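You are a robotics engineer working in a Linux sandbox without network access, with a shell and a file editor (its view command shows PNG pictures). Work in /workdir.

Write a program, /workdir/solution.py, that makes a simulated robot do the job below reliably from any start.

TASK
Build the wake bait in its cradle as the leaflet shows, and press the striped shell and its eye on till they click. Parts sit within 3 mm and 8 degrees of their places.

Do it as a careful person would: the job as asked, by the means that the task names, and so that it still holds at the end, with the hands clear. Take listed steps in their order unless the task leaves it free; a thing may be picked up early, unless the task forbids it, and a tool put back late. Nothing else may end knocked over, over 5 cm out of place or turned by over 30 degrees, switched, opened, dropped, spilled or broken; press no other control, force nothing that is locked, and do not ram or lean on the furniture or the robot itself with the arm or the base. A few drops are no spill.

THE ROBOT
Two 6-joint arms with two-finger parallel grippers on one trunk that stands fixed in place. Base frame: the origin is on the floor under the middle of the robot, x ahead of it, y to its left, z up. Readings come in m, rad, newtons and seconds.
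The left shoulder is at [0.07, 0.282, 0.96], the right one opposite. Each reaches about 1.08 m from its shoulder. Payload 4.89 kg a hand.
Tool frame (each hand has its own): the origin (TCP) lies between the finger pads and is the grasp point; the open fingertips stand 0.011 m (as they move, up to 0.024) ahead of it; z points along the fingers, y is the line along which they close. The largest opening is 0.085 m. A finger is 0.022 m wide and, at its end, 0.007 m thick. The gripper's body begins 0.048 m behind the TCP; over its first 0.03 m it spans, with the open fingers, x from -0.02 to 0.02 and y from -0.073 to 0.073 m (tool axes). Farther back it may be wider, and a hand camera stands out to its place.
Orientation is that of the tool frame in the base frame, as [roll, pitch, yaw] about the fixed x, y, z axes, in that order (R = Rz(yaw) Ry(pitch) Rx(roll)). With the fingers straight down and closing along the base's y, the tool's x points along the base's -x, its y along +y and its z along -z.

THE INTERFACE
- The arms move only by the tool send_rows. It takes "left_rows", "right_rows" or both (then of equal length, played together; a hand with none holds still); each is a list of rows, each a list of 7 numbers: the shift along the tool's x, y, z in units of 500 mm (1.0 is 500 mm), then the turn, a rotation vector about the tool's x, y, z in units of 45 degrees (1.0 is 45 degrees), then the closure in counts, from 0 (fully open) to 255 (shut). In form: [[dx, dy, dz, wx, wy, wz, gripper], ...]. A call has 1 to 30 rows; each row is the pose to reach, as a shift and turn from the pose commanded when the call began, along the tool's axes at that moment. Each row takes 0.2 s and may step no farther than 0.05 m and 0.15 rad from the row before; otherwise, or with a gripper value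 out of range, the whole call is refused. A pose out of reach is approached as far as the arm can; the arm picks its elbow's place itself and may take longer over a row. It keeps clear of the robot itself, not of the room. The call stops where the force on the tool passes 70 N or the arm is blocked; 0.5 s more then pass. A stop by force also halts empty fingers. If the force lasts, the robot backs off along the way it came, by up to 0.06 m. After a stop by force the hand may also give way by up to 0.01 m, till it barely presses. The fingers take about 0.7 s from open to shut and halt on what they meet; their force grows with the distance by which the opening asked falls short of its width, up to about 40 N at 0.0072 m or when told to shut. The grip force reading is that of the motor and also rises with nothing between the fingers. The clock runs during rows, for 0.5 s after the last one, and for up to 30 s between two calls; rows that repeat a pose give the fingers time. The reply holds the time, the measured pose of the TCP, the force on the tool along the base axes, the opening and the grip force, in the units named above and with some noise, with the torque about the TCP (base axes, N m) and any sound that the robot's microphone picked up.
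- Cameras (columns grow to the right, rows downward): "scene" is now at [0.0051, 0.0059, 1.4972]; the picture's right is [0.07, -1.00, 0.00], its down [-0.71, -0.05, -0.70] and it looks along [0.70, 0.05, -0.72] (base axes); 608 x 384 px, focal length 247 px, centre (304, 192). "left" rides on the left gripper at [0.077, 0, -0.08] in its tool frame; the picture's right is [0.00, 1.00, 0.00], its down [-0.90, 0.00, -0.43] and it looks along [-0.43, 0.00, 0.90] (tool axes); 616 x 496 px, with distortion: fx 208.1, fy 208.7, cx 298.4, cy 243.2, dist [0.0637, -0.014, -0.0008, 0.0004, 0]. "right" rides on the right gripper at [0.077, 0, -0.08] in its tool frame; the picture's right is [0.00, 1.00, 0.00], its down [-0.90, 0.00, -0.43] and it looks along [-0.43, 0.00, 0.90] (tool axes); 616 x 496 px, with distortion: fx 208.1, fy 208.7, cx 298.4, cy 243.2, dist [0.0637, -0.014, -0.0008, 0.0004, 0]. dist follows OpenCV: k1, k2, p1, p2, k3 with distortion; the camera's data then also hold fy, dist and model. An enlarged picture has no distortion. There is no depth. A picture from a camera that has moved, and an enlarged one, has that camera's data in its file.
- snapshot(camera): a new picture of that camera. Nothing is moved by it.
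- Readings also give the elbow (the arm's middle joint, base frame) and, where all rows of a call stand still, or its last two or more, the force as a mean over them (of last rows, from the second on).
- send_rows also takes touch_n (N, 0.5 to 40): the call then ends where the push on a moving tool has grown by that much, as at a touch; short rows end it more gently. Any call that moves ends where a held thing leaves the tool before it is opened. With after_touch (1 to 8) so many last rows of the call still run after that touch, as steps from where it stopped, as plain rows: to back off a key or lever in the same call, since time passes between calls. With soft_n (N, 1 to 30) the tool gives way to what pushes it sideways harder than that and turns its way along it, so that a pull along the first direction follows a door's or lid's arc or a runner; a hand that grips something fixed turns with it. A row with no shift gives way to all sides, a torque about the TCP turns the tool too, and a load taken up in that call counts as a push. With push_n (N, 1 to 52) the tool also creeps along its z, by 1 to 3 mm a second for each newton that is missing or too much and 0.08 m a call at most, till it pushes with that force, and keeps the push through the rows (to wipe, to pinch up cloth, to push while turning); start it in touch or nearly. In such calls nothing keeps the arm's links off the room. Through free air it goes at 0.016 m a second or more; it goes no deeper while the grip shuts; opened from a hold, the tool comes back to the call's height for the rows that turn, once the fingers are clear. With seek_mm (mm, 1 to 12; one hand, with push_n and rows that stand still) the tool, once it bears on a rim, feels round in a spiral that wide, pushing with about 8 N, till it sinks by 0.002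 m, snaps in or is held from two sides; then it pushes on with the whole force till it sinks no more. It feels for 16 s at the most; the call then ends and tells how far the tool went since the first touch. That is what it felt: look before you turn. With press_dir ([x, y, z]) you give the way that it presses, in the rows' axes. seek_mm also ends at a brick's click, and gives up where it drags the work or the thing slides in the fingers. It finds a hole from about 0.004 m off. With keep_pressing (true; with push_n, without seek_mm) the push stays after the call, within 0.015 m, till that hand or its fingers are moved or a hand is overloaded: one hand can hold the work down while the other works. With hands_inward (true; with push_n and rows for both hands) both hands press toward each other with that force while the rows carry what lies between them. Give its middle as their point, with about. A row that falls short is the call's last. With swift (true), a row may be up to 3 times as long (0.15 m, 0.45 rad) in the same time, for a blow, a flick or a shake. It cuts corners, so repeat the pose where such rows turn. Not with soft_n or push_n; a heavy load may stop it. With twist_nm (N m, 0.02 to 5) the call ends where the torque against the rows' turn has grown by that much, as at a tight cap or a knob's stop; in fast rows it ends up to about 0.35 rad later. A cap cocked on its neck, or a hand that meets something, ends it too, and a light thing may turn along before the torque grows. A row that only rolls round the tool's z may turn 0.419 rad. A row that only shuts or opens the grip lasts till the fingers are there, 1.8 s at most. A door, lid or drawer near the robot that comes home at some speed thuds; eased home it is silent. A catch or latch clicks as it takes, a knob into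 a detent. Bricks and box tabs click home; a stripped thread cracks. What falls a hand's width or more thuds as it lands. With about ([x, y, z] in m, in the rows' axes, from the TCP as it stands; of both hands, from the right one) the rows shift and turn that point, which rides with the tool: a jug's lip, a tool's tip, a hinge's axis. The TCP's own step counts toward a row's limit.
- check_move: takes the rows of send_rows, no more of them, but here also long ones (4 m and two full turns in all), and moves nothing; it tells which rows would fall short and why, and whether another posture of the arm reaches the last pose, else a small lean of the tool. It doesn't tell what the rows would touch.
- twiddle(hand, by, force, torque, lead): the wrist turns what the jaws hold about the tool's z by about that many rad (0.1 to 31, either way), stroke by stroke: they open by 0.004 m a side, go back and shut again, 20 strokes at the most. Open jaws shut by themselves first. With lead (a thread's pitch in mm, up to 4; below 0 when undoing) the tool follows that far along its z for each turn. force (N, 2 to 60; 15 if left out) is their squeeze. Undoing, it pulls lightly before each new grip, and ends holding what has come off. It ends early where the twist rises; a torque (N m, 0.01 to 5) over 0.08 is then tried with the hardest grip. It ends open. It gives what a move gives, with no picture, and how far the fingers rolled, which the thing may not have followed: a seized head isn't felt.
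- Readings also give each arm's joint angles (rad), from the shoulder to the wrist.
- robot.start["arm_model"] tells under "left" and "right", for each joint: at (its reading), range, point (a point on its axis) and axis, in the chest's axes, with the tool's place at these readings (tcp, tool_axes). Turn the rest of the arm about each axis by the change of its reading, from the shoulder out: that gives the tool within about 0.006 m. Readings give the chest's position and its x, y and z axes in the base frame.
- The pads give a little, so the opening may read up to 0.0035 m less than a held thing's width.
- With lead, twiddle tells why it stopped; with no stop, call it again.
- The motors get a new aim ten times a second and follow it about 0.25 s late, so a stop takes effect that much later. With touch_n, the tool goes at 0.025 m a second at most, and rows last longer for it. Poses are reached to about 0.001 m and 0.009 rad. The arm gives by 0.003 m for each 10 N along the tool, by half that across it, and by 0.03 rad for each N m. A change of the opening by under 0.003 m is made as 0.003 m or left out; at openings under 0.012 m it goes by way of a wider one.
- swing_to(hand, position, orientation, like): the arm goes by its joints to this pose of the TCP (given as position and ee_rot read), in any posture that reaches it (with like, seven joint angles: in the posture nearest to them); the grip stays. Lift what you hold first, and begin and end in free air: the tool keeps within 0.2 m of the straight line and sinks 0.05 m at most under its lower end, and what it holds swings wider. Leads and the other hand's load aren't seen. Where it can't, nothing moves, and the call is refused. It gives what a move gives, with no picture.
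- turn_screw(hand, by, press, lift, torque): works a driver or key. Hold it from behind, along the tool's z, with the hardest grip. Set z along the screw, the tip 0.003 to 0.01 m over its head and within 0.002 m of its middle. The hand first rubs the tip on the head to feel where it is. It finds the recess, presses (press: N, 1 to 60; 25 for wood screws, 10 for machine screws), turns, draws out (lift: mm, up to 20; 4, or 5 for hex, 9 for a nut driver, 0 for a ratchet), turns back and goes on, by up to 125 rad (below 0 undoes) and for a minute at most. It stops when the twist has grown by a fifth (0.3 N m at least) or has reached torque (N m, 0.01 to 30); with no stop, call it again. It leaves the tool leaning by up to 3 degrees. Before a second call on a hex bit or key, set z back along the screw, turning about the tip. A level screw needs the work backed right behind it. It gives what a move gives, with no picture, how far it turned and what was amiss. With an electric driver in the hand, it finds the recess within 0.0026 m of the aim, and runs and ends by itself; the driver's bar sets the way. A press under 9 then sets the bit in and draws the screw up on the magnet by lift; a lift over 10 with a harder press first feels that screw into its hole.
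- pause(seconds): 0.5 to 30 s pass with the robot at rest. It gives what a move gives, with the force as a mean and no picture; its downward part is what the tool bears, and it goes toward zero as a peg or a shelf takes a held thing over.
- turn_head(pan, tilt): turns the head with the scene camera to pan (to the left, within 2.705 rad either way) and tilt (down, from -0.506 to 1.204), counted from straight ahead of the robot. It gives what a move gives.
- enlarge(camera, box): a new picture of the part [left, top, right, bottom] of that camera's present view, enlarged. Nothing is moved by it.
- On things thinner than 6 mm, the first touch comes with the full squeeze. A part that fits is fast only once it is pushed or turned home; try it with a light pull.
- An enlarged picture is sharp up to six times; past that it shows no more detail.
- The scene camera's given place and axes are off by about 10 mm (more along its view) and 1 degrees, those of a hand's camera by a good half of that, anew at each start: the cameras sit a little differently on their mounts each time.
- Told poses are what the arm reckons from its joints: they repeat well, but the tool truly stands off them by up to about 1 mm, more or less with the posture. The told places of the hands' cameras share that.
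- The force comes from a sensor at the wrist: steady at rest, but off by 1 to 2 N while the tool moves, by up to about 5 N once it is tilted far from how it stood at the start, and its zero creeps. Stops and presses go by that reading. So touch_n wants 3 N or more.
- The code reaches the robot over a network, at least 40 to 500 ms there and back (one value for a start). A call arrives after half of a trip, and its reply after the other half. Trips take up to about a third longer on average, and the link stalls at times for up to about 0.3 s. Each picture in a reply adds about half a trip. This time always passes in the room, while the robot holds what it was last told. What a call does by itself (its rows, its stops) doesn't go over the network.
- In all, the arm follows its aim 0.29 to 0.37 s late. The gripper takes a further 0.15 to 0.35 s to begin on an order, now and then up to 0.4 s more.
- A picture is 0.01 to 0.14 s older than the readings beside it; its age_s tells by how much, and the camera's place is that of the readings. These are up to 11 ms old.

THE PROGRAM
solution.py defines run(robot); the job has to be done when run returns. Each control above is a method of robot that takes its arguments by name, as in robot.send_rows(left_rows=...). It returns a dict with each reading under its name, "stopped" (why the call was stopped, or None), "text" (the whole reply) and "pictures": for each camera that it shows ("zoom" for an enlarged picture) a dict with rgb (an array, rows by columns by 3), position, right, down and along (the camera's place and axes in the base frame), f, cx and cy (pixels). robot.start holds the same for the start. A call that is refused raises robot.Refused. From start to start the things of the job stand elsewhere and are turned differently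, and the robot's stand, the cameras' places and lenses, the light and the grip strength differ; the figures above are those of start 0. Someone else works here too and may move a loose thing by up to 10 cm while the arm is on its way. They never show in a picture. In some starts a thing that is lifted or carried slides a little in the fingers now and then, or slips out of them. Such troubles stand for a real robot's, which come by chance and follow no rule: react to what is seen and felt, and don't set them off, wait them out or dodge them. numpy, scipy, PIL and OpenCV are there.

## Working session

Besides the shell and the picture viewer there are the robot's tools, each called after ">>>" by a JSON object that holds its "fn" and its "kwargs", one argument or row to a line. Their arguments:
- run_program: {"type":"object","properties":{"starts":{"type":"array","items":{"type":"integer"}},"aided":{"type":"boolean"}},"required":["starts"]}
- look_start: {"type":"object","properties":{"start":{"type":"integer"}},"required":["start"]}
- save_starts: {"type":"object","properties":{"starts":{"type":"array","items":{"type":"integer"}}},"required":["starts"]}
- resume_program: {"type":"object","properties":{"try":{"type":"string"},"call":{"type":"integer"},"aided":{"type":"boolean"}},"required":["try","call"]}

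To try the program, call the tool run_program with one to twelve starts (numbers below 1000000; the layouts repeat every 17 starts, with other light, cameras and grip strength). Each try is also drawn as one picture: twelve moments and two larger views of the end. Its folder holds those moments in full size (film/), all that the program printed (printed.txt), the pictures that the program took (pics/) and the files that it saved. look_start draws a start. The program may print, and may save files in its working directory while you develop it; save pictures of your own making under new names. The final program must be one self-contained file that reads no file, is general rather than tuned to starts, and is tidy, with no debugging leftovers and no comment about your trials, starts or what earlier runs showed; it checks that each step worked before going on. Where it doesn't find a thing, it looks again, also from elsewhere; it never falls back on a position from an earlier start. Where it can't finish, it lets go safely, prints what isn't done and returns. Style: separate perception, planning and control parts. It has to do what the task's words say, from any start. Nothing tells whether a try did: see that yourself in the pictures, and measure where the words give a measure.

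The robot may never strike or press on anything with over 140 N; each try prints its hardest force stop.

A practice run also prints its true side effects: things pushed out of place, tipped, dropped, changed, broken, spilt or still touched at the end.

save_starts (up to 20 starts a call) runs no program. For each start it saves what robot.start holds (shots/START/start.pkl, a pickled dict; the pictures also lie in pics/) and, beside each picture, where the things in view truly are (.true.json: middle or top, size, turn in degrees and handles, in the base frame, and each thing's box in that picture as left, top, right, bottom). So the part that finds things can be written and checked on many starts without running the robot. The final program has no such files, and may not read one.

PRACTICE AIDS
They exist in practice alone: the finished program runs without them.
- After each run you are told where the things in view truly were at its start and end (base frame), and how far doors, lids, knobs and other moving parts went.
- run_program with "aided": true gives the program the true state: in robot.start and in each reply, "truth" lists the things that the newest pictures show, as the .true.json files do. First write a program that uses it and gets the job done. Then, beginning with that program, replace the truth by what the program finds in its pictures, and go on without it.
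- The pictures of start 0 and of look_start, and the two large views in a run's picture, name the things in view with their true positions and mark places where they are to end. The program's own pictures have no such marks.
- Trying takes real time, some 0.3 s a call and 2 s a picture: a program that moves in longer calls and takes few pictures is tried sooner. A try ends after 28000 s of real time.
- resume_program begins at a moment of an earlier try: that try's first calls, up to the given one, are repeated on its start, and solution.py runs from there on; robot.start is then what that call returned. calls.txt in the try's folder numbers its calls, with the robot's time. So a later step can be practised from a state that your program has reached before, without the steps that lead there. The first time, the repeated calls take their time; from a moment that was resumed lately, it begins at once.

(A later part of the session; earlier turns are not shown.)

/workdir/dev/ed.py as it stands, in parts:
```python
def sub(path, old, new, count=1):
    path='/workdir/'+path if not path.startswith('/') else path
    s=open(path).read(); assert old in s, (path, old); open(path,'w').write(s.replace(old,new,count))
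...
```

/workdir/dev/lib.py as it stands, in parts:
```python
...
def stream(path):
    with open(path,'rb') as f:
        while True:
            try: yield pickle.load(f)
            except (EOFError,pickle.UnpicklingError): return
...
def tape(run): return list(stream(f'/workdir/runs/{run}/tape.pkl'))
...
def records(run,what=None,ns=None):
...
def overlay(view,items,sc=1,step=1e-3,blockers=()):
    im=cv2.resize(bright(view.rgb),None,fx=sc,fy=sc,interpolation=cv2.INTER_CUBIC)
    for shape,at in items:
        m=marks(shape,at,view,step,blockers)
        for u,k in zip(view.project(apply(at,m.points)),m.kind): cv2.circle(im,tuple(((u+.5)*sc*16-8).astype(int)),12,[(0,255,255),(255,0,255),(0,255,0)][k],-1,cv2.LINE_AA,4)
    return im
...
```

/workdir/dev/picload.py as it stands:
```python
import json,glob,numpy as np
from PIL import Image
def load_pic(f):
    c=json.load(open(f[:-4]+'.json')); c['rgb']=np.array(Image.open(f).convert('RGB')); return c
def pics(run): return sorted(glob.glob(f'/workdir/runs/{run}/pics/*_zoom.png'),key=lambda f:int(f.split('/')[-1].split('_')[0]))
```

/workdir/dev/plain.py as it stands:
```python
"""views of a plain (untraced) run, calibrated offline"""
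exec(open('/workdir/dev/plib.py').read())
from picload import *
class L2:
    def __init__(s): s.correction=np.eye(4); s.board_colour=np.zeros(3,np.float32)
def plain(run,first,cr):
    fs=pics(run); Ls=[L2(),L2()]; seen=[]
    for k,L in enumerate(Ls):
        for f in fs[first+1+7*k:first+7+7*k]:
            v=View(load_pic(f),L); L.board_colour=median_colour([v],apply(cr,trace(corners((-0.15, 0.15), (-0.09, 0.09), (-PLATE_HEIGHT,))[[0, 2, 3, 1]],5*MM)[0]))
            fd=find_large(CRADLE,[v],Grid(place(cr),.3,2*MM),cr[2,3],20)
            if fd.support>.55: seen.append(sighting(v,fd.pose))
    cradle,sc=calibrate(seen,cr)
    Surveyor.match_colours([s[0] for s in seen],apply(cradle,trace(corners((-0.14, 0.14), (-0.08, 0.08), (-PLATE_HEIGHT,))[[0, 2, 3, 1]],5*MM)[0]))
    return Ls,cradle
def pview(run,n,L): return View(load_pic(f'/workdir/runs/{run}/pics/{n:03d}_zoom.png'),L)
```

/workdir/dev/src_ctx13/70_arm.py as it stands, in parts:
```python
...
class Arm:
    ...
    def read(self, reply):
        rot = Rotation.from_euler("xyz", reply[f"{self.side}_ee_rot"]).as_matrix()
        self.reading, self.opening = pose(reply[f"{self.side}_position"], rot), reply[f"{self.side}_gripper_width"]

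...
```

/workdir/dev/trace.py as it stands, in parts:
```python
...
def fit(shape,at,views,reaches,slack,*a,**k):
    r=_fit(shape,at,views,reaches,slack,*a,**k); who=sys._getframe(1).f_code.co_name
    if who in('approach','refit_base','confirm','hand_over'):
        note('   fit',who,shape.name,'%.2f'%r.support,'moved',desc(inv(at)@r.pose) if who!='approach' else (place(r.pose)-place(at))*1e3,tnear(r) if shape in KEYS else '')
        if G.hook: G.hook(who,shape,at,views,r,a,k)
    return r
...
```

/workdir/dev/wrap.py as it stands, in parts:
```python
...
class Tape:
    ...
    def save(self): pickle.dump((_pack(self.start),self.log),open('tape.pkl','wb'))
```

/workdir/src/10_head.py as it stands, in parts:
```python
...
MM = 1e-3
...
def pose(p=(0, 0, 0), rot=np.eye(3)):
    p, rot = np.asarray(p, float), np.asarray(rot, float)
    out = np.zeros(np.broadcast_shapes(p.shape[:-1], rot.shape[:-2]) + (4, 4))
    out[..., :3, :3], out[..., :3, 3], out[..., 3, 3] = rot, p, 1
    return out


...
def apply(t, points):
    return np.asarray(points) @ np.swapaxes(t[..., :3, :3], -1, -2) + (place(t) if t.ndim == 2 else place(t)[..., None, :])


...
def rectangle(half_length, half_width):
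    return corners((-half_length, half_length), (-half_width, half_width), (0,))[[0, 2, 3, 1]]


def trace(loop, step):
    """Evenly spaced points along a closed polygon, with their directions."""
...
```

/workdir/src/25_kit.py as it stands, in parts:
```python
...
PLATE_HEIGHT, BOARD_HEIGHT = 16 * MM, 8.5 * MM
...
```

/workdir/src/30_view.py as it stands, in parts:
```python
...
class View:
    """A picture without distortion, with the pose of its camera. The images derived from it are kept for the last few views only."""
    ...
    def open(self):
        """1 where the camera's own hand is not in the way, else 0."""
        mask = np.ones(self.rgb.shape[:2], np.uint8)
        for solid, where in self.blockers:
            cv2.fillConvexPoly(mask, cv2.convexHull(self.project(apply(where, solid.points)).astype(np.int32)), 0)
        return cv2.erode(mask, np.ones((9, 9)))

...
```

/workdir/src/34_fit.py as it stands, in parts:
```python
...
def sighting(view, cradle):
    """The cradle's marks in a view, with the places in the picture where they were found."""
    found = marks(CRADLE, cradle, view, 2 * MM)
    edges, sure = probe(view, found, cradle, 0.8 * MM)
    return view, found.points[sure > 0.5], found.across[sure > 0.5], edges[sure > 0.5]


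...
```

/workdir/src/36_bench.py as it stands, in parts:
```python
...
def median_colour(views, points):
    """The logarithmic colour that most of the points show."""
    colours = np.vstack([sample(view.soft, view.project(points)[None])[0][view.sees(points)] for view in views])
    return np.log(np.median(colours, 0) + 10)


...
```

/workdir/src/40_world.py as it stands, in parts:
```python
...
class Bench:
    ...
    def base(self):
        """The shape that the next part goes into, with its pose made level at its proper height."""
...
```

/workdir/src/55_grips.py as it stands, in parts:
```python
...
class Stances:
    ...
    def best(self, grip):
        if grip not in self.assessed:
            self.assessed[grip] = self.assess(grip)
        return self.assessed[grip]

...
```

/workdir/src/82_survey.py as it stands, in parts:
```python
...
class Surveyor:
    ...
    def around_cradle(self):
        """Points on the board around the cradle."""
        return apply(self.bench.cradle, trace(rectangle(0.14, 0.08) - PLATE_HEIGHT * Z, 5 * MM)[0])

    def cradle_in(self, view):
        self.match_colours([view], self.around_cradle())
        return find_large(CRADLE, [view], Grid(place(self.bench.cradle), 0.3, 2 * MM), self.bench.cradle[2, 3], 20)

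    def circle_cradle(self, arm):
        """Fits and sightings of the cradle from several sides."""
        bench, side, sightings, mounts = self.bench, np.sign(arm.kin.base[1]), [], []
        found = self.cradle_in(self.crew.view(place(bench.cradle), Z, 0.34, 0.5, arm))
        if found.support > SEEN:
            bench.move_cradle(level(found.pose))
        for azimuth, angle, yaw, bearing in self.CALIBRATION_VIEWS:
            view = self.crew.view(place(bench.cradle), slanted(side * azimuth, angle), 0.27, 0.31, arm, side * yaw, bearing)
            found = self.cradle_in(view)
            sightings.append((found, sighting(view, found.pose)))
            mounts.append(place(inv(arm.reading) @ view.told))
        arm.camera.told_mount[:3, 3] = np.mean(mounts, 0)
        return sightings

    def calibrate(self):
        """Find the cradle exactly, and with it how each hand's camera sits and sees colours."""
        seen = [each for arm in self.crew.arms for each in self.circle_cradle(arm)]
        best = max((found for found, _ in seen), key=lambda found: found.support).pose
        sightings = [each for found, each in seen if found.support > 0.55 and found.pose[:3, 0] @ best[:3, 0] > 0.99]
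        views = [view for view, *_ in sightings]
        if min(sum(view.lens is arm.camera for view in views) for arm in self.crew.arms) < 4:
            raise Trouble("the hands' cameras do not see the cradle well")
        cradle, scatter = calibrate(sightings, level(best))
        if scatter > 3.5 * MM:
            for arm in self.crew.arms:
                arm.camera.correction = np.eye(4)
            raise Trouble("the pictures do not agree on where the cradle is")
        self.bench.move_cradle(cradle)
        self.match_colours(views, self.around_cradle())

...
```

```bash
cd /workdir; cat dev/record.py dev/trace.py dev/stress.py dev/build.py dev/ed.py; cat src/80_crew.py src/70_arm.py
```

```text
# records perception inputs for offline work
def _pv(v): return dict(n=v.n,camera=v.camera,colour=v.lens.board_colour.copy(),tool=v.blockers[0][1],opening=v.opening)
def _pb(b,full=False): return dict(cradle=b.cradle,lure=b.lure,board=b.board,fixed=(b.fixed*1e3).astype(np.float16) if 0 else (b.fixed.astype(np.float32) if full else None),built=[s.name for s in b.built],clicked=[s.name for s in b.clicked],loose=[(p.shape.name,p.pose,p.support) for p in b.loose])
_SN={id(v):k for k,v in list(globals().items()) if isinstance(v,Shape)}
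def _rec(what,views,**k):
    with open(globals().get('LOGPATH','log.pkl'),'ab') as f: pickle.dump(dict(what=what,n=G.tape.n,views=[_pv(v) for v in views],**k),f)
_look=Arm.look
def _look2(self,*a):
    v=_look(self,*a); v.n=G.tape.n; v.opening=self.opening; return v
Arm.look=_look2
_mb=Surveyor.map_bench
def _mb2(self,views):
    b=_pb(self.bench); r=_mb(self,views); _rec('sweep',views,bench=b,after=_pb(self.bench,True)); return r
Surveyor.map_bench=_mb2
_id=Surveyor.identify
def _id2(self,kind,views,spot):
    _rec('close',views,bench=_pb(self.bench),kind=_SN[id(kind[0])],spot=spot); return _id(self,kind,views,spot)
Surveyor.identify=_id2
def _hook(who,shape,at,views,r,a,k):
    if who!='close': _rec(who,views,shape=_SN[id(shape)],at=at,pose=r.pose,support=r.support,bench=_pb(G.job.bench))
G.hook=_hook
_fs=Surveyor.find_shells
def _fs2(self,views,grid):
    if len(views)<5: _rec('shell',views,bench=_pb(self.bench),spot=grid.point(100,100,0))
    return _fs(self,views,grid)
Surveyor.find_shells=_fs2
import pickle,copy,os,time,traceback,sys,resource
np.set_printoptions(precision=2,suppress=True,linewidth=190)
def desc(T): return f"{(place(T)*1e3).round(1)} rpy {Rotation.from_matrix(T[:3,:3]).as_euler('xyz',degrees=True).round(1)}"
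def _pack(r):
    r=dict(r)
    if 'pictures' in r: r['pictures']={k:dict(p,rgb=cv2.imencode('.png',p['rgb'],[cv2.IMWRITE_PNG_COMPRESSION,1])[1]) for k,p in r['pictures'].items()}
    return r
def _unpack(r):
    r=dict(r)
    if 'pictures' in r: r['pictures']={k:dict(p,rgb=cv2.imdecode(p['rgb'],cv2.IMREAD_COLOR)) for k,p in r['pictures'].items()}
    return r
class EndOfTape(BaseException): pass
def read_tape(path):
    with open(path,'rb') as f:
        while True:
            try: yield pickle.load(f)
            except EOFError: return
class Tape:
    def __init__(self,robot,path=None,upto=10**9):
        self.robot=robot; self.n=0; self.upto=upto if path else 0; self.Refused=getattr(robot,'Refused',RuntimeError)
        self.old=read_tape(path) if path else None
        self.start=_unpack(next(self.old)) if path else robot.start
        self.out=open('tape.pkl','wb') if robot else None; self.put(_pack(self.start)); self.last=self.start; self.truth=[]; self.clock=0
    def put(self,x):
        if self.out: pickle.dump(x,self.out); self.out.flush()
    def __getattr__(self,name):
        def call(**kw):
            self.n+=1
            if self.n<=self.upto:
                e=next(self.old,None)
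                if e is None: raise EndOfTape('end')
                if e[0]!=name: raise EndOfTape(f'call {self.n}: {name} but tape has {e[0]}')
                self.put(e); r=_unpack(e[2])
            elif self.robot is None: raise EndOfTape('upto')
            else:
                r=getattr(self.robot,name)(**kw); self.put((name,kw,_pack(r)))
            self.last=r; self.clock=r.get('clock',self.clock)
            if name=='enlarge': self.truth=r.get('truth',[])
            if r.get('heard'): note('   heard',r['heard'])
            if r.get('stopped') and 'as was asked' not in r['stopped']: note('   STOPPED',r['stopped'])
            return r
        return call
class G: tape=None; f=None; job=None; hook=None
def note(*a):
    print(f'[{G.tape.n:4d} {time.process_time():5.0f}]',*a,file=G.f,flush=True)
_fit=fit; KEYS=(SLUG,BALL,HANGER,EYE,LIP)
def fit(shape,at,views,reaches,slack,*a,**k):
    r=_fit(shape,at,views,reaches,slack,*a,**k); who=sys._getframe(1).f_code.co_name
    if who in('approach','refit_base','confirm','hand_over'):
        note('   fit',who,shape.name,'%.2f'%r.support,'moved',desc(inv(at)@r.pose) if who!='approach' else (place(r.pose)-place(at))*1e3,tnear(r) if shape in KEYS else '')
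        if G.hook: G.hook(who,shape,at,views,r,a,k)
    return r
_in_hand=in_hand
def in_hand(shape,held,tool,view,*a):
    r=_in_hand(shape,held,tool,view,*a); h=inv(tool)@r.pose
    note('   in hand',shape.name,'%.2f'%r.support,desc(h),'change',(place(h)-place(held))*1e3,np.degrees(rotvec(h@inv(held))).round(1),tnear(r))
    if G.hook: G.hook('in_hand',shape,tool@held,[view],r,(),{})
    return r
_find_large=find_large
def find_large(shape,*a,**k):
    r=_find_large(shape,*a,**k); note('   large',shape.name,'%.2f'%r.support,desc(r.pose)); return r
_find_shell=find_shell
def find_shell(shape,*a,**k):
    r=_find_shell(shape,*a,**k); note('   large',shape.name,a[0],'%.2f'%r.support,desc(r.pose)); return r
_close_up=close_up
def close_up(kind,views,spot,floor):
    r=_close_up(kind,views,spot,floor)
    note('   close',(spot*1e3).round(),*(['%s %.2f/%.2f=%.3f %s'%(r.shape.name,r.likeness,r.support,r.promise,desc(r.pose)),tnear(r)] if r else [kind[0].name,'nothing']))
    return r
def tnear(r):
    c=apply(r.pose,[0.012,0,0]) if r.shape is HANGER else place(r.pose)
    T=[(np.linalg.norm(c-t['centre']),t) for t in G.tape.truth if r.shape.name.split()[0] in t['name']]
    if not T: return ''
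    e,t=min(T,key=lambda x:x[0]); return 'TRUE e%.1f t%s'%(e*1e3,t.get('tilt')) if e<0.015 else 'false'
_calibrate=calibrate
def calibrate(s,g):
    r=_calibrate(s,g); note('   calibrated',len(s),desc(r[0]),'%.2f'%(r[1]*1e3)); return r
def lean(T): return 'lean %d/%d yaw %d'%(np.degrees(np.arcsin(T[2,0].clip(-1,1))),np.degrees(np.arcsin(T[2,1].clip(-1,1))),np.degrees(heading(T@DOWN)))
def short(x):
    if isinstance(x,Arm): return x.side
    if isinstance(x,Step): return '<'+x.name+'>'
    if isinstance(x,Fit): return f'{x.shape.name}@{(place(x.pose)*1e3).round()}'
    if isinstance(x,Stance): return f'({lean(x.tool)} w{x.width*1e3:.0f} o{x.opening*1e3:.0f})'
    if isinstance(x,Route): return 'route['+' '.join(['LR'[x.hand]]+[k+short(v) for k,v in(('pick',x.pick),('put',x.put)) if v]+(['HANDOVER'] if x.handover else []))+']'
    if isinstance(x,(float,np.floating)): return '%.2f'%x
    if isinstance(x,tuple): return '('+' '.join(map(short,x))+')'
    if isinstance(x,np.ndarray) and x.shape==(3,): return str((x*1e3).round())
    return '' if isinstance(x,(np.ndarray,list,Load)) else str(x)[:30]
def spy(cls,name,after=None,before=True):
    f=getattr(cls,name)
    def g(self,*a,**k):
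        if before: note(name,*map(short,a))
        try: r=f(self,*a,**k)
        except Trouble as e:
            if before: note('!!',name,type(e).__name__,e)
            raise
        except Exception:
            if before: note('!! EXC',name,traceback.format_exc())
            raise
        if after: after(self,a,r)
        return r
    setattr(cls,name,g)
def truths(names=None):
    return ' | '.join(f"{t['name'].split()[-1]} {t['centre']} y{t.get('yaw')} t{t.get('tilt')}" for t in G.tape.truth if names is None or any(n in t['name'] for n in names))
for n in('pick','set_down','rake','drag','hand_over','insert','press','write_off'): spy(Fitter,n)
for n in('calibrate','find_board','find_again','inspect'): spy(Surveyor,n)
spy(Surveyor,'take_stock',lambda s,a,r:note('   missing',[(k.name,s.bench.missing(k)) for k in PINCHES if s.bench.missing(k)],'rss',resource.getrusage(0).ru_maxrss//1000))
for n in('from_bench','from_hand','rake','drag'): spy(Planner,n,lambda s,a,r,n=n:note('   plan',n,*map(short,a[:1]),short(r)),False)
def _low(s,a,r):
    b=G.job.bench; t='   lower touch %s F %s'%(r,G.tape.last.get(s.side+'_ft_force'))
    if s.load: st=b.pending()[0]; t+=' part-seat %s'%(apply(inv(b.lure),place(s.tool@s.load.held))*1e3-apply(inv(b.lure),place(b.seat(st)))*1e3)
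    else: t+=' tip z %.1f'%((s.tool[2,3]-tip_reach(0)-b.lure[2,3])*1e3)
    note(t)
spy(Arm,'lower',_low,False)
spy(Arm,'feel',lambda s,a,r:r and sys._getframe(2).f_code.co_name!='lower' and note('   touched',(place(s.tool)-place(a[0]))*1e3),False)
spy(Arm,'push',lambda s,a,r:note('   push',a,G.tape.last.get(s.side+'_ft_force'),'z %.1f'%((s.tool[2,3]-tip_reach(0)-G.job.bench.lure[2,3])*1e3)),False)
spy(Arm,'jaws',lambda s,a,r:a[0]<0.085 and note('   jaws %.1f -> %.1f'%(a[0]*1e3,s.opening*1e3)),False)
spy(Surveyor,'hints',lambda s,a,r:r and note('   hints',' '.join('%s%.2f'%(h.shape.name[0],h.promise) for h in r[:30])),False)
_adv=Job.advance
def _adv2(s,st):
    try: _adv(s,st)
    except Trouble as e:
        if 'no hand' in str(e) or 'there is no' in str(e): note('!!',e)
        raise
    except Exception: note('!! EXC',traceback.format_exc()); raise
Job.advance=_adv2
spy(Job,'__init__',lambda s,a,r:setattr(G,'job',s),False)
spy(Bench,'build',lambda s,a,r:note('BUILT',a[0].name),False)
_run=run
def run(robot,path=None,upto=10**9):
    if robot is not None and os.path.exists('/workdir/dev/resume.txt'):
        path,upto=open('/workdir/dev/resume.txt').read().split(); path=f'/workdir/runs/{path}/tape.pkl'; upto=int(upto)
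    G.f=open('trace.txt','w') if robot is not None else sys.stdout; G.tape=Tape(robot,path,upto)
    try: _run(G.tape)
    except Exception: traceback.print_exc(); traceback.print_exc(file=G.f)
    note('end clock',G.tape.clock); print('calls',G.tape.n,'cpu %.0f'%time.process_time(),'clock',G.tape.clock,'rss',resource.getrusage(0).ru_maxrss//1000)
_refit=refit
def refit(shape,at,views,*a,**k):
    r=_refit(shape,at,views,*a,**k); who=sys._getframe(1).f_code.co_name
    if who in('sits','confirm'):
        note('   fit',who,shape.name,'%.2f'%r.support,'moved',desc(inv(at)@r.pose),tnear(r) if shape in KEYS else '')
        if G.hook: G.hook(who,shape,at,views,r,a,{})
    return r
_follow=Arm.follow; _drops=collections.Counter(); _rng=[None]
Job.EFFORT_PER_STEP=130
DROP={POCKETED:(0.85,3),STRIPED:(0.85,3)}; SMALL=(0.3,1)
def _follow2(self,poses):
    if _rng[0] is None: _rng[0]=np.random.default_rng(int(abs(G.tape.start['left_position'][0])*1e5)+int(np.sum(G.tape.start['pictures']['scene']['rgb'][::40,::40])))
    if self.load and G.job and G.job.bench.pending() and sys._getframe(2).f_code.co_name=='insert' and len(poses)>3:
        st=G.job.bench.pending()[0]; p,most=DROP.get(st.shape,SMALL)
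        if _drops[st]<most and _rng[0].random()<p:
            _drops[st]+=1; k=int(_rng[0].integers(1,len(poses))); way=[*poses,poses[-1],poses[-1],poses[-1]][:k+4]
            if len(way)>25: self.play(way[:-25]); way=way[-25:]
            c=self.closure; o=int(np.clip(255*(1-(self.load.width+8*MM)/FULL_OPENING),0,255))
            self.closure=np.array([c]*(len(way)-4)+[o]*4)
            try: self.play(way)
            except Trouble as e: note('   (',e,')')
            self.closure=o; note('DROP',st.name,k,len(poses),desc(self.tool)); raise Slip(self)
    return _follow(self,poses)
Arm.follow=_follow2
spy(Surveyor,'find_again',lambda s,a,r:note('   truth',truths([a[0].shape.name.split()[0]]),'stale',s.bench.stale),False)
import sys,glob
src=''.join(open(f).read() for f in sorted(glob.glob('/workdir/src/*.py')))
extra=''.join('\n\n'+open(f).read() for f in sys.argv[1:])
open('/workdir/solution.py','w').write(src.rstrip('\n')+'\n'+extra)
def sub(path, old, new, count=1):
    path='/workdir/'+path if not path.startswith('/') else path
    s=open(path).read(); assert old in s, (path, old); open(path,'w').write(s.replace(old,new,count))
def between(path, start, end, new):
    path='/workdir/'+path
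    s=open(path).read(); i=s.index(start); j=s.index(end,i+len(start)) if end else len(s); open(path,'w').write(s[:i]+new+s[j:])
# ======================================================================================
# Control: both arms at the bench
# ======================================================================================

class Crew:
    """The two arms, of which one works while the other waits at home."""

    def __init__(self, arms, bench):
        self.arms, self.bench = arms, bench
        self.planner = Planner([arm.kin for arm in arms], [arm.home for arm in arms], bench)

    def partner(self, arm):
        return self.arms[arm is self.arms[0]]

    def holder(self):
        return next((arm for arm in self.arms if arm.load), None)

    def heard_click(self):
        """Whether something has snapped in since this was last asked."""
        clicked = any("snap" in arm.heard for arm in self.arms)
        for arm in self.arms:
            arm.heard = ""
        return clicked

    def travel(self, arm, goal, alone=True):
        """Move a hand through free air, by way of its home if there is no other way.

        A hand that cannot even get home feels its way up, so that it may from there.
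        """
        other = self.partner(arm)
        if alone:
            self.park(other)
        load = apply(arm.load.held, arm.load.shape.bulk[::3]) if arm.load else np.zeros((1, 3))
        path = functools.partial(plan_path, arm.kin, opening=arm.opening, terrain=self.planner.terrain(),
                                 other=arm_cloud(other.kin, other.tool, other.opening), load=load)
        for stops in ([goal], [arm.home, goal]):
            legs = [path(a, b) for a, b in zip([arm.tool, *stops], stops)]
            if all(leg is not None for leg in legs):
                return arm.follow(np.vstack(legs))
        if legs[0] is None:
            arm.feel(arm.kin.raised(arm.tool, min(arm.tool[2, 3] + 0.06, arm.home[2, 3])), 3 * MM)
        raise Trouble(f"there is no free way for the {arm.side} hand")

    def park(self, arm):
        if distance(arm.tool, arm.home) > 0.02:
            self.travel(arm, arm.home, alone=False)

    def view(self, target, direction, reach, span, arm=None, yaw=None, bearing=0.12):
        """A picture of a point from about this direction and distance, by the arm that is best placed for it."""
        options = []
        for each in [arm] if arm else self.arms:
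            tool, cost = plan_view(each.kin, each.camera.mount, each.kin.split(each.tool)[1] if yaw is None else yaw,
                                   target, direction, reach, self.planner.terrain(), bearing)
            crowding = 2 * ramp(np.linalg.norm((target - place(self.partner(each).home))[:2]), 0.42, 0.28)
            options.append((cost + crowding + 0.8 * (distance(each.tool, each.home) < 0.02), tool, each))
        _, tool, arm = cheaper(*options)
        if tool is None:
            raise Trouble("no camera can get a view there")
        self.travel(arm, tool)
        arm.jaws(FULL_OPENING)
        return arm.look(target, span)


# ======================================================================================
# Control: one arm
# ======================================================================================

class Slip(Trouble):
    """What a hand held has left it."""

    def __init__(self, arm):
        super().__init__(f"a part slipped out of the {arm.side} hand")
        self.arm = arm


class Arm:
    """One arm with its gripper and camera."""

    SHIFT_GRAIN, TURN_GRAIN = MM, np.radians(0.5)       # the arm takes its aims in steps of this size

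    def __init__(self, robot, side):
        self.robot, self.side = robot, side
        model, chest = robot.start["arm_model"][side], np.array(robot.start["chest position"])
        self.kin = Kinematics(model, chest)
        self.camera = HandCamera(robot.start["pictures"][side], pose(model["tcp"] + chest, np.transpose(model["tool_axes"])))
        self.home = pose([0.42, np.sign(self.kin.base[1]) * 0.45, 1.08]) @ DOWN
        self.closure, self.load, self.heard = 0, None, ""
        self.drift = np.eye(4)      # from the tool's pose as read to its pose as the last picture tells it
        self.read(robot.start)

    @property
    def tool(self):
        return self.reading @ self.drift

    def read(self, reply):
        rot = Rotation.from_euler("xyz", reply[f"{self.side}_ee_rot"]).as_matrix()
        self.reading, self.opening = pose(reply[f"{self.side}_position"], rot), reply[f"{self.side}_gripper_width"]

    def call(self, control, **arguments):
        try:
            reply = getattr(self.robot, control)(**arguments)
        except self.robot.Refused as refusal:
            raise Trouble(str(refusal)) from refusal
        self.heard += str(reply.get("heard") or "")
        return reply

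    def play(self, poses, **options):
        """Send tool poses as rows; returns whether the call ended at a touch."""
        steps = self.drift @ inv(self.tool) @ np.asarray(poses) @ inv(self.drift)
        rows = np.c_[place(steps) / 0.5, rotvec(steps) / (np.pi / 4), np.full(len(steps), self.closure)]
        reply = self.call("send_rows", **{f"{self.side}_rows": rows.tolist()}, **options)
        self.read(reply)
        stopped = reply["stopped"] or ""
        if "left the tool" in stopped:
            raise Slip(self)
        if stopped and "as was asked" not in stopped:
            raise Surprise(f"the {self.side} hand was stopped: {stopped}")
        return bool(stopped)

    def follow(self, poses):
        """Follow a path through free air and come to rest at its end."""
        for part in np.array_split([*poses, poses[-1]], len(poses) // 24 + 1):
            self.play(part)
            if distance(self.tool, part[-1]) > 8 * MM:
                raise Trouble(f"the {self.side} hand fell short of its way")

    def glide(self, goal, step=0.012):
        """Go straight to a pose. Out of a push the hand lags behind its aim, so it may take more than one call."""
        for _ in range(4):
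            self.play([*self.kin.between(self.tool, goal, step, 0.1)[:28], goal])
            if distance(self.tool, goal) < 1.8 * MM:
                return
        raise Trouble(f"the {self.side} hand does not reach its aim")

    def rise_to(self, height):
        if height > self.tool[2, 3] + MM:
            self.glide(shift(z=height - self.tool[2, 3]) @ self.tool, 0.008)

    @contextlib.contextmanager
    def dipping(self, extra=0.0):
        """Whatever happens meanwhile, the hand afterwards rises straight to its present height, or by some extra more."""
        height = self.tool[2, 3] + extra
        try:
            yield
        finally:
            self.rise_to(height)

    def line_up(self, goal, points):
        """Bring some points of the tool's frame over their places, more finely than the grain of the arm's aims."""
        def miss(tools):
            offsets = apply(tools, points) - apply(goal, points)
            offsets[..., 2] -= offsets[..., 2].mean(-1, keepdims=True)
            return np.hypot(np.sqrt((offsets ** 2).sum(-1).mean(-1)), 0.015 * np.linalg.norm(rotvec(tools @ inv(goal)), axis=-1))

        for _ in range(4):
            turns = np.round(rotvec(goal @ inv(self.tool)) / self.TURN_GRAIN) + corners(*[range(-2, 3)] * 3)
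            rot = (turn(turns * self.TURN_GRAIN) @ self.tool)[:, :3, :3]
            way = apply(goal, points).mean(0) - rot @ points.mean(0) - place(self.tool)
            options = pose(place(self.tool) + np.round(way / self.SHIFT_GRAIN) * self.SHIFT_GRAIN, rot)
            if miss(self.tool) < miss(options).min() + 0.1 * MM and distance(self.tool, goal) < 2 * MM:
                return
            self.play([options[miss(options).argmin()]] * 2)

    def feel(self, goal, step, newtons=TOUCH):
        """Go straight toward a pose until the tool touches something; returns whether it did."""
        poses = [*self.kin.between(self.tool, goal, step, 0.05), goal]
        return any(self.play(part, touch_n=newtons) for part in np.array_split(poses, len(poses) // 31 + 1))

    def lower(self, depth, step):
        return self.feel(shift(z=-depth) @ self.tool, step)

    def push(self, newtons):
        self.play([self.tool] * 6, push_n=newtons)

    def wipe(self, move, newtons):
        """Make a level move while pressing down."""
        way = self.kin.between(self.tool, pose(move) @ self.tool, 5 * MM, 0.1)
        self.play([self.tool, *way, way[-1]], push_n=newtons, press_dir=(-self.reading[2, :3]).tolist())

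    def jaws(self, opening):
        closure = int(np.clip(round(255 * (1 - opening / FULL_OPENING)), 0, 255))
        if closure != self.closure:
            self.closure = closure
            self.play([self.tool] * 2)

    def look(self, target, span):
        """A picture of the given width around a point."""
        picture = self.call("enlarge", camera=self.side, box=self.camera.frame(self.tool, target, span))["pictures"]["zoom"]
        self.drift = inv(self.reading) @ camera_pose(picture) @ inv(self.camera.told_mount)
        return View(picture, self.camera, hand_solids(self.tool, self.opening))
```

```bash
cd /workdir; cat > dev/c2.py <<'E'
exec(open('/workdir/dev/plib.py').read())
T=[]
for i,e in enumerate(stream('/workdir/runs/040_start111/tape.pkl')):
    T.append(e)
    if i>36: break
ims=[]
for n in (16,19,34):
    r=T[n][2]; print(n,T[n][0],T[n][1] if T[n][0]=='enlarge' else '')
    p=r['pictures']['zoom']; ims.append(cv2.imdecode(p['rgb'],cv2.IMREAD_COLOR)); print(p['position'],p['along'],p['f'])
from PIL import Image
Image.fromarray(np.hstack(ims)).save('dev/m.png')
for n in (17,18,32,33): print(n,T[n][0],T[n][2].get('left_position'),T[n][2].get('stopped'))
E
python3 dev/c2.py
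```

```text
16 enlarge {'camera': 'left', 'box': [191, 124, 431, 317]}
[0.79 0.18 1.02] [-0.08 -0.28 -0.96] 544.9
19 enlarge {'camera': 'left', 'box': [181, 78, 431, 279]}
[ 0.69 -0.02  1.01] [ 0.29  0.07 -0.95] 523.8
34 enlarge {'camera': 'left', 'box': [181, 78, 431, 279]}
[ 0.71 -0.02  1.01] [ 0.29  0.07 -0.96] 523.8
17 send_rows [0.7354, 0.0537, 0.9095] None
18 send_rows [0.7207, -0.0514, 0.9031] None
32 send_rows [0.7477, 0.0609, 0.9095] None
33 send_rows [0.734, -0.0432, 0.9027] None
```

View /workdir/dev/m.png

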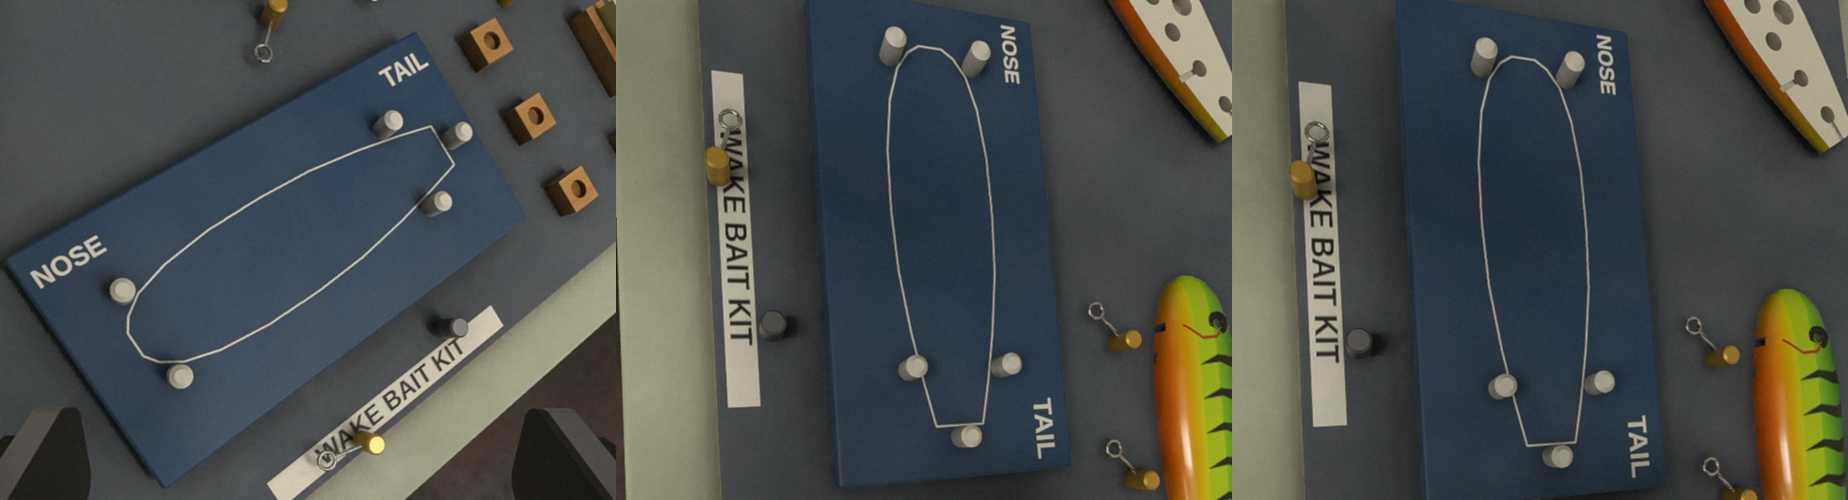

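```bash
cd /workdir; cat > dev/c2.py <<'E'
exec(open('/workdir/dev/plib.py').read())
from plain import L2
def ring(cr,ms): return apply(cr,np.vstack([trace(rectangle(0.12+m,0.06+m)-PLATE_HEIGHT*Z,5*MM)[0] for m in ms]))
rng=np.random.default_rng(0)
for run in ['040_start111','040_start104','040_start119','040_start120','040_start127','040_start129','034_start31','034_start37']:
    V=[]
    for i,e in enumerate(stream(f'/workdir/runs/{run}/tape.pkl')):
        if i and e[0]=='enlarge' and e[1]['camera']!='scene':
            p=e[2]['pictures']['zoom']; V.append(View(dict(p,rgb=cv2.imdecode(p['rgb'],cv2.IMREAD_COLOR)),L2()))
        if len(V)==14: break
    cr=next(stream(f'/workdir/runs/{run}/log.pkl'))['bench']['cradle']
    out=[]
    for ms in ([.02],[.02,.032,.044],[.025,.04,.055]):
        errs=[]
        for v in V:
            ref=median_colour([v],ring(cr,[.02,.03]))
            for k in range(12):
                d=np.r_[rng.uniform(-.018,.018,2),0]
                c=median_colour([v],ring(pose(d)@cr,ms))-ref
                errs.append(abs(c[0]-c[2]))
        out.append('%.3f/%.3f'%(np.percentile(errs,95),max(errs)))
    print(run,out)
E
sed -i 's/^from plain import L2/exec(open("\/workdir\/dev\/plain.py").read())/' dev/c2.py; python3 dev/c2.py
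```

```text
040_start111 ['0.310/0.404', '0.028/0.063', '0.033/0.056']
040_start104 ['0.219/0.356', '0.051/0.084', '0.033/0.065']
040_start119 ['0.205/0.332', '0.066/0.105', '0.106/0.136']
040_start120 ['0.255/0.341', '0.033/0.084', '0.049/0.073']
040_start127 ['0.221/0.373', '0.041/0.077', '0.067/0.080']
040_start129 ['0.228/0.362', '0.032/0.103', '0.029/0.043']
034_start31 ['0.336/0.391', '0.052/0.079', '0.025/0.071']
034_start37 ['0.303/0.363', '0.043/0.097', '0.037/0.079']
```

```bash
cd /workdir; cp -r src dev/src_ctx14; python3 - <<'E'
exec(open('dev/ed.py').read())
sub('src/82_survey.py','''        return apply(self.bench.cradle, trace(rectangle(0.14, 0.08) - PLATE_HEIGHT * Z, 5 * MM)[0])
''','''        rings = [trace(rectangle(0.12 + margin, 0.06 + margin), 5 * MM)[0] for margin in (20 * MM, 32 * MM, 44 * MM)]
        return apply(self.bench.cradle, np.vstack(rings) - PLATE_HEIGHT * Z)
''')
sub('src/82_survey.py','''        """Fits and sightings of the cradle from several sides."""
        bench, side, sightings, mounts = self.bench, np.sign(arm.kin.base[1]), [], []
''','''        """Views of the cradle from several sides, each with its fit."""
        bench, side, seen, mounts = self.bench, np.sign(arm.kin.base[1]), [], []
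''')
sub('src/82_survey.py','''            found = self.cradle_in(view)
            sightings.append((found, sighting(view, found.pose)))
''','''            seen.append((view, self.cradle_in(view)))
''')
sub('src/82_survey.py','''        return sightings

    def calibrate''','''        return seen

    def calibrate''')
sub('src/82_survey.py','''        best = max((found for found, _ in seen), key=lambda found: found.support).pose
        sightings = [each for found, each in seen if found.support > 0.55 and found.pose[:3, 0] @ best[:3, 0] > 0.99]
''','''        best = max((found for _, found in seen), key=lambda found: found.support).pose
        sightings = [sighting(view, found.pose) for view, found in seen if found.support > 0.55 and found.pose[:3, 0] @ best[:3, 0] > 0.99]
''')
E
awk 'length>140{print FILENAME": "FNR": "length}' src/*.py; awk '{print length}' src/*.py | sort -n | uniq -c | tail -12
grep -n "" runs/040_start127/trace.txt | awk -F'[][]' '{split($2,a," "); if (a[1]>=215 && a[1]<=340) print}' | cut -c1-260
```

```text
      7 127
      5 128
      5 129
      3 130
     10 131
      4 132
      5 133
      1 134
      1 135
      2 136
      1 137
      2 139
72:[ 221    87]    close [721. 305. 760.] ball 0.57/0.87=0.500 [721.2 304.3 766.9] rpy [ 0.2  1.7 -2.4] TRUE e0.7 t0
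73:[ 227    88]    close [771. 305. 760.] ball 0.57/0.81=0.461 [771.1 304.6 766.6] rpy [ 1.3 -0.5 -2.5] TRUE e0.6 t0
74:[ 233    92]    close [ 779. -120.  772.] lip 0.43/0.74=0.315 [ 780.2 -120.3  768. ] rpy [  0.2   0.4 -90. ] TRUE e0.4 t0
75:[ 239    94]    close [776. 181. 793.] hanger 0.37/0.64=0.236 [775.9 181.1 792.2] rpy [  18.7    3.7 -174.9] false
76:[ 239    94]    missing [] rss 322
77:[ 239    95]    plan from_bench hanger@[776. 181. 792.] (0.85 route[L pick(lean 19/1 yaw 109 w10 o21) put(lean 0/0 yaw 14 w10 o14)])
78:[ 239    95] pick left hanger@[776. 181. 792.] (lean 19/1 yaw 109 w10 o21)
79:[ 240    95]    jaws 21.0 -> 21.3
80:[ 242    95]    fit approach hanger 0.80 moved [-0.24 -0.26 -0.05] false
81:[ 245    95]    jaws 4.5 -> 10.1
82:[ 247    95]    in hand hanger 0.99 [-0.3  0.2 25.9] rpy [-179.8    1.2  128.2] change [ 0.07  0.17 -0.13] [-1.1 -0.4 23.2] false
83:[ 247    96]    plan from_hand 0 route[L put(lean 0/-1 yaw 38 w10 o14)]
84:[ 247    96] insert left <nose hanger> (lean 0/-1 yaw 38 w10 o14)
85:[ 249    96]    in hand hanger 0.97 [-0.2  0.2 25.8] rpy [-179.7    1.1  128.1] change [ 0.08  0.   -0.12] [-0.1  0.1 -0.1] TRUE e14.5 t1
86:[ 250    96]    fit refit_base pocketed shell 0.90 moved [0.1 0.6 0.3] rpy [ 1.8  0.1 -0. ] 
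87:[ 253    96]    lower touch False F [0.5, 0.4, 1.3] part-seat [ 0.11 -0.16  0.01]
88:[ 254    96]    jaws 14.0 -> 13.7
89:[ 256    96]    fit sits hanger 0.74 moved [-0.4  0.  -0.3] rpy [-0.7 -0.5 -0.1] TRUE e14.9 t5
90:[ 256    96] BUILT nose hanger
91:[ 256    97]    plan from_bench hanger@[996. -38. 758.] (2.48 route[R pick(lean 29/0 yaw -155 w10 o21) put(lean 29/1 yaw -74 w10 o14)])
92:[ 256    97]    plan from_bench hanger@[800. -38. 759.] (2.61 route[L pick(lean 11/1 yaw 6 w10 o21) put(lean -1/0 yaw 29 w10 o14)])
93:[ 256    98]    plan from_bench hanger@[ 899. -137.  758.] (1.31 route[R pick(lean 9/0 yaw 83 w10 o21) put(lean 9/1 yaw -74 w10 o14)])
94:[ 256    98] pick right hanger@[ 899. -137.  758.] (lean 9/0 yaw 83 w10 o21)
95:[ 257    98]    jaws 21.0 -> 21.7
96:[ 260    98]    fit approach hanger 0.93 moved [-0.04  0.36  0.15] TRUE e1.0 t0
97:[ 263    98]    jaws 4.5 -> 10.1
98:[ 265    98]    in hand hanger 0.96 [ 0.3  0.2 26.7] rpy [-170.5   -2.1  -74.5] change [ 0.17  0.2  -0.06] [0.4 0.3 0.7] TRUE e1.2 t1
99:[ 265    98]    plan from_hand 1 route[R put(lean 9/2 yaw -74 w10 o14)]
100:[ 265    98] insert right <front belly hanger> (lean 9/2 yaw -74 w10 o14)
101:[ 268    99]    in hand hanger 0.96 [ 0.8  0.2 27.3] rpy [-170.8   -2.   -76.8] change [ 0.44 -0.01  0.59] [ 0.   0.3 -2.3] TRUE e0.9 t2
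102:[ 269    99]    fit refit_base pocketed shell 0.94 moved [-0.7  1.7  0.4] rpy [-0.3  0.2  0.8] 
103:[ 275    99]    lower touch False F [0.1, -0.4, 0.7] part-seat [0.07 0.01 1.36]
104:[ 276    99]    jaws 14.0 -> 13.7
105:[ 278    99]    fit sits hanger 0.77 moved [ 0.7  0.2 -1.2] rpy [0.4 1.9 1.1] TRUE e0.8 t2
106:[ 278    99] BUILT front belly hanger
107:[ 278   100]    plan from_bench hanger@[996. -38. 758.] (2.35 route[R pick(lean 29/0 yaw -155 w10 o21) put(lean 30/0 yaw -74 w10 o14)])
108:[ 278   100]    plan from_bench hanger@[800. -38. 759.] (2.11 route[R pick(lean 11/1 yaw 6 w10 o21) put(lean 0/0 yaw 30 w10 o14)])
109:[ 278   100] pick right hanger@[800. -38. 759.] (lean 11/1 yaw 6 w10 o21)
110:[ 279   100]    jaws 21.0 -> 20.7
111:[ 281   100]    fit approach hanger 0.96 moved [ 0.3  -0.16 -0.04] TRUE e1.1 t11
112:[ 284   100]    jaws 4.5 -> 10.1
113:[ 286   101]    in hand hanger 0.91 [-5.1  0.4 26.1] rpy [178.7  -0.3  30.7] change [0.11 0.36 0.22] [-0.9 -0.9  0.7] TRUE e1.1 t11
114:[ 286   101]    plan from_hand 1 route[R put(lean 1/0 yaw 31 w10 o14)]
115:[ 286   101] insert right <rear belly hanger> (lean 1/0 yaw 31 w10 o14)
116:[ 288   101]    in hand hanger 0.96 [-5.4  0.5 26.3] rpy [177.2   0.2  30.4] change [-0.32  0.1   0.17] [-1.6 -0.4 -0.3] TRUE e1.6 t2
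117:[ 289   101]    fit refit_base pocketed shell 0.97 moved [ 0.2 -0.9  0.4] rpy [ 2.1 -0.3 -0.1] 
118:[ 296   101]    lower touch False F [-0.7, -0.2, 0.1] part-seat [-0.11 -0.33 -0.44]
119:[ 297   101]    jaws 14.0 -> 14.1
120:[ 299   102]    fit sits hanger 0.85 moved [ 0.  -0.  -1.2] rpy [-0.1 -0.4 -0.5] TRUE e1.3 t2
121:[ 299   102] BUILT rear belly hanger
122:[ 299   103]    plan from_bench hanger@[996. -38. 758.] (2.45 route[R pick(lean 29/0 yaw -125 w10 o21)])
123:[ 299   103] pick right hanger@[996. -38. 758.] (lean 29/0 yaw -125 w10 o21)
124:[ 300   103]    jaws 21.0 -> 20.7
125:[ 303   103]    fit approach hanger 0.95 moved [ 0.09 -0.01  0.14] TRUE e0.6 t0
126:[ 306   103]    jaws 4.5 -> 10.1
127:[ 308   103]    in hand hanger 0.92 [-0.7  0.2 25.6] rpy [-156.9  -20.8  -49. ] change [-0.11  0.17 -0.3 ] [ 0.5 -0.7  0.5] TRUE e1.0 t1
128:[ 308   104]    plan from_hand 1 route[R]
129:[ 308   104] set_down right
130:[ 312   104]    lower touch True F [0.9, -1.5, 1.9] part-seat [-79.2  100.8  -27.68]
131:[ 313   104]    jaws 16.0 -> 15.6
132:[ 314   104] find_again hanger@[888. 127. 758.]
133:[ 321   105]    fit confirm hanger 0.91 moved [ 0.5 -0.2  0.4] rpy [-0.2 -0.2  0.8] TRUE e0.7 t0
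134:[ 321   105]    truth hanger [0.765, 0.17, 0.782] y-179.0 t2 | hanger [0.77, 0.072, 0.782] y-180.0 t2 | hanger [0.895, 0.137, 0.758] y55.0 t0 | hanger [0.796, 0.204, 0.785] y11.0 t8 stale False
135:[ 321   106]    plan from_bench hanger@[889. 127. 758.] (0.26 route[L pick(lean 0/0 yaw -124 w10 o21) put(lean 0/-2 yaw 90 w10 o14)])
136:[ 321   106] pick left hanger@[889. 127. 758.] (lean 0/0 yaw -124 w10 o21)
137:[ 322   106]    jaws 21.0 -> 20.7
138:[ 325   106]    fit approach hanger 0.95 moved [-0.14 -1.06 -0.05] TRUE e1.3 t0
139:[ 328   106]    jaws 4.5 -> 10.1
140:[ 330   106]    in hand hanger 0.96 [-0.1  0.1 26.1] rpy [-179.4   -0.8   -1.3] change [-0.1   0.07 -0.16] [ 0.5 -0.8 -1.3] TRUE e0.9 t0
141:[ 330   106]    plan from_hand 0 route[L put(lean 1/-1 yaw 89 w10 o14)]
142:[ 330   106] insert left <tail hanger> (lean 1/-1 yaw 89 w10 o14)
143:[ 331   107] DROP tail hanger 10 35 [850.5  96.  833.6] rpy [179.6   0.5 135.6]
144:[ 331   107] !! insert Slip a part slipped out of the left hand
145:[ 331   107] write_off left
146:[ 331   107] find_again hanger@[851.  96. 758.]
147:[ 338   107]    fit confirm hanger 0.15 moved [0.1 0.2 0.2] rpy [  0.1  -0.2 -24.4] false
148:[ 338   108]    close [851.  96. 758.] hanger nothing
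149:[ 338   108]    truth hanger [0.765, 0.17, 0.782] y-179.0 t2 | hanger [0.77, 0.072, 0.782] y-180.0 t2 | hanger [0.892, 0.052, 0.755] y-58.0 t162 | hanger [0.796, 0.204, 0.785] y11.0 t8 stale True
150:[ 338   108] take_stock
```

```bash
cd /workdir; cat > dev/c2.py <<'E'
exec(open('/workdir/dev/plib.py').read())
from PIL import Image
ims=[]
for r in records('040_start127',None,(239,242,247,249,256)):
    print(r['what'],r['n'],len(r['views']))
    for v in r['views']:
        items=[(r['shape'],r['pose'])] if 'pose' in r else []
        ims.append(overlay(v,items))
ims+= [ims[0]*0]*(8-len(ims))
ims=[cv2.resize(i,(480,386)) for i in ims]
Image.fromarray(np.vstack([np.hstack(ims[:4]),np.hstack(ims[4:8])])).save('dev/m.png')
E
python3 dev/c2.py
```

```text
close 239 3
approach 242 1
in_hand 247 1
in_hand 249 1
sits 256 1
```

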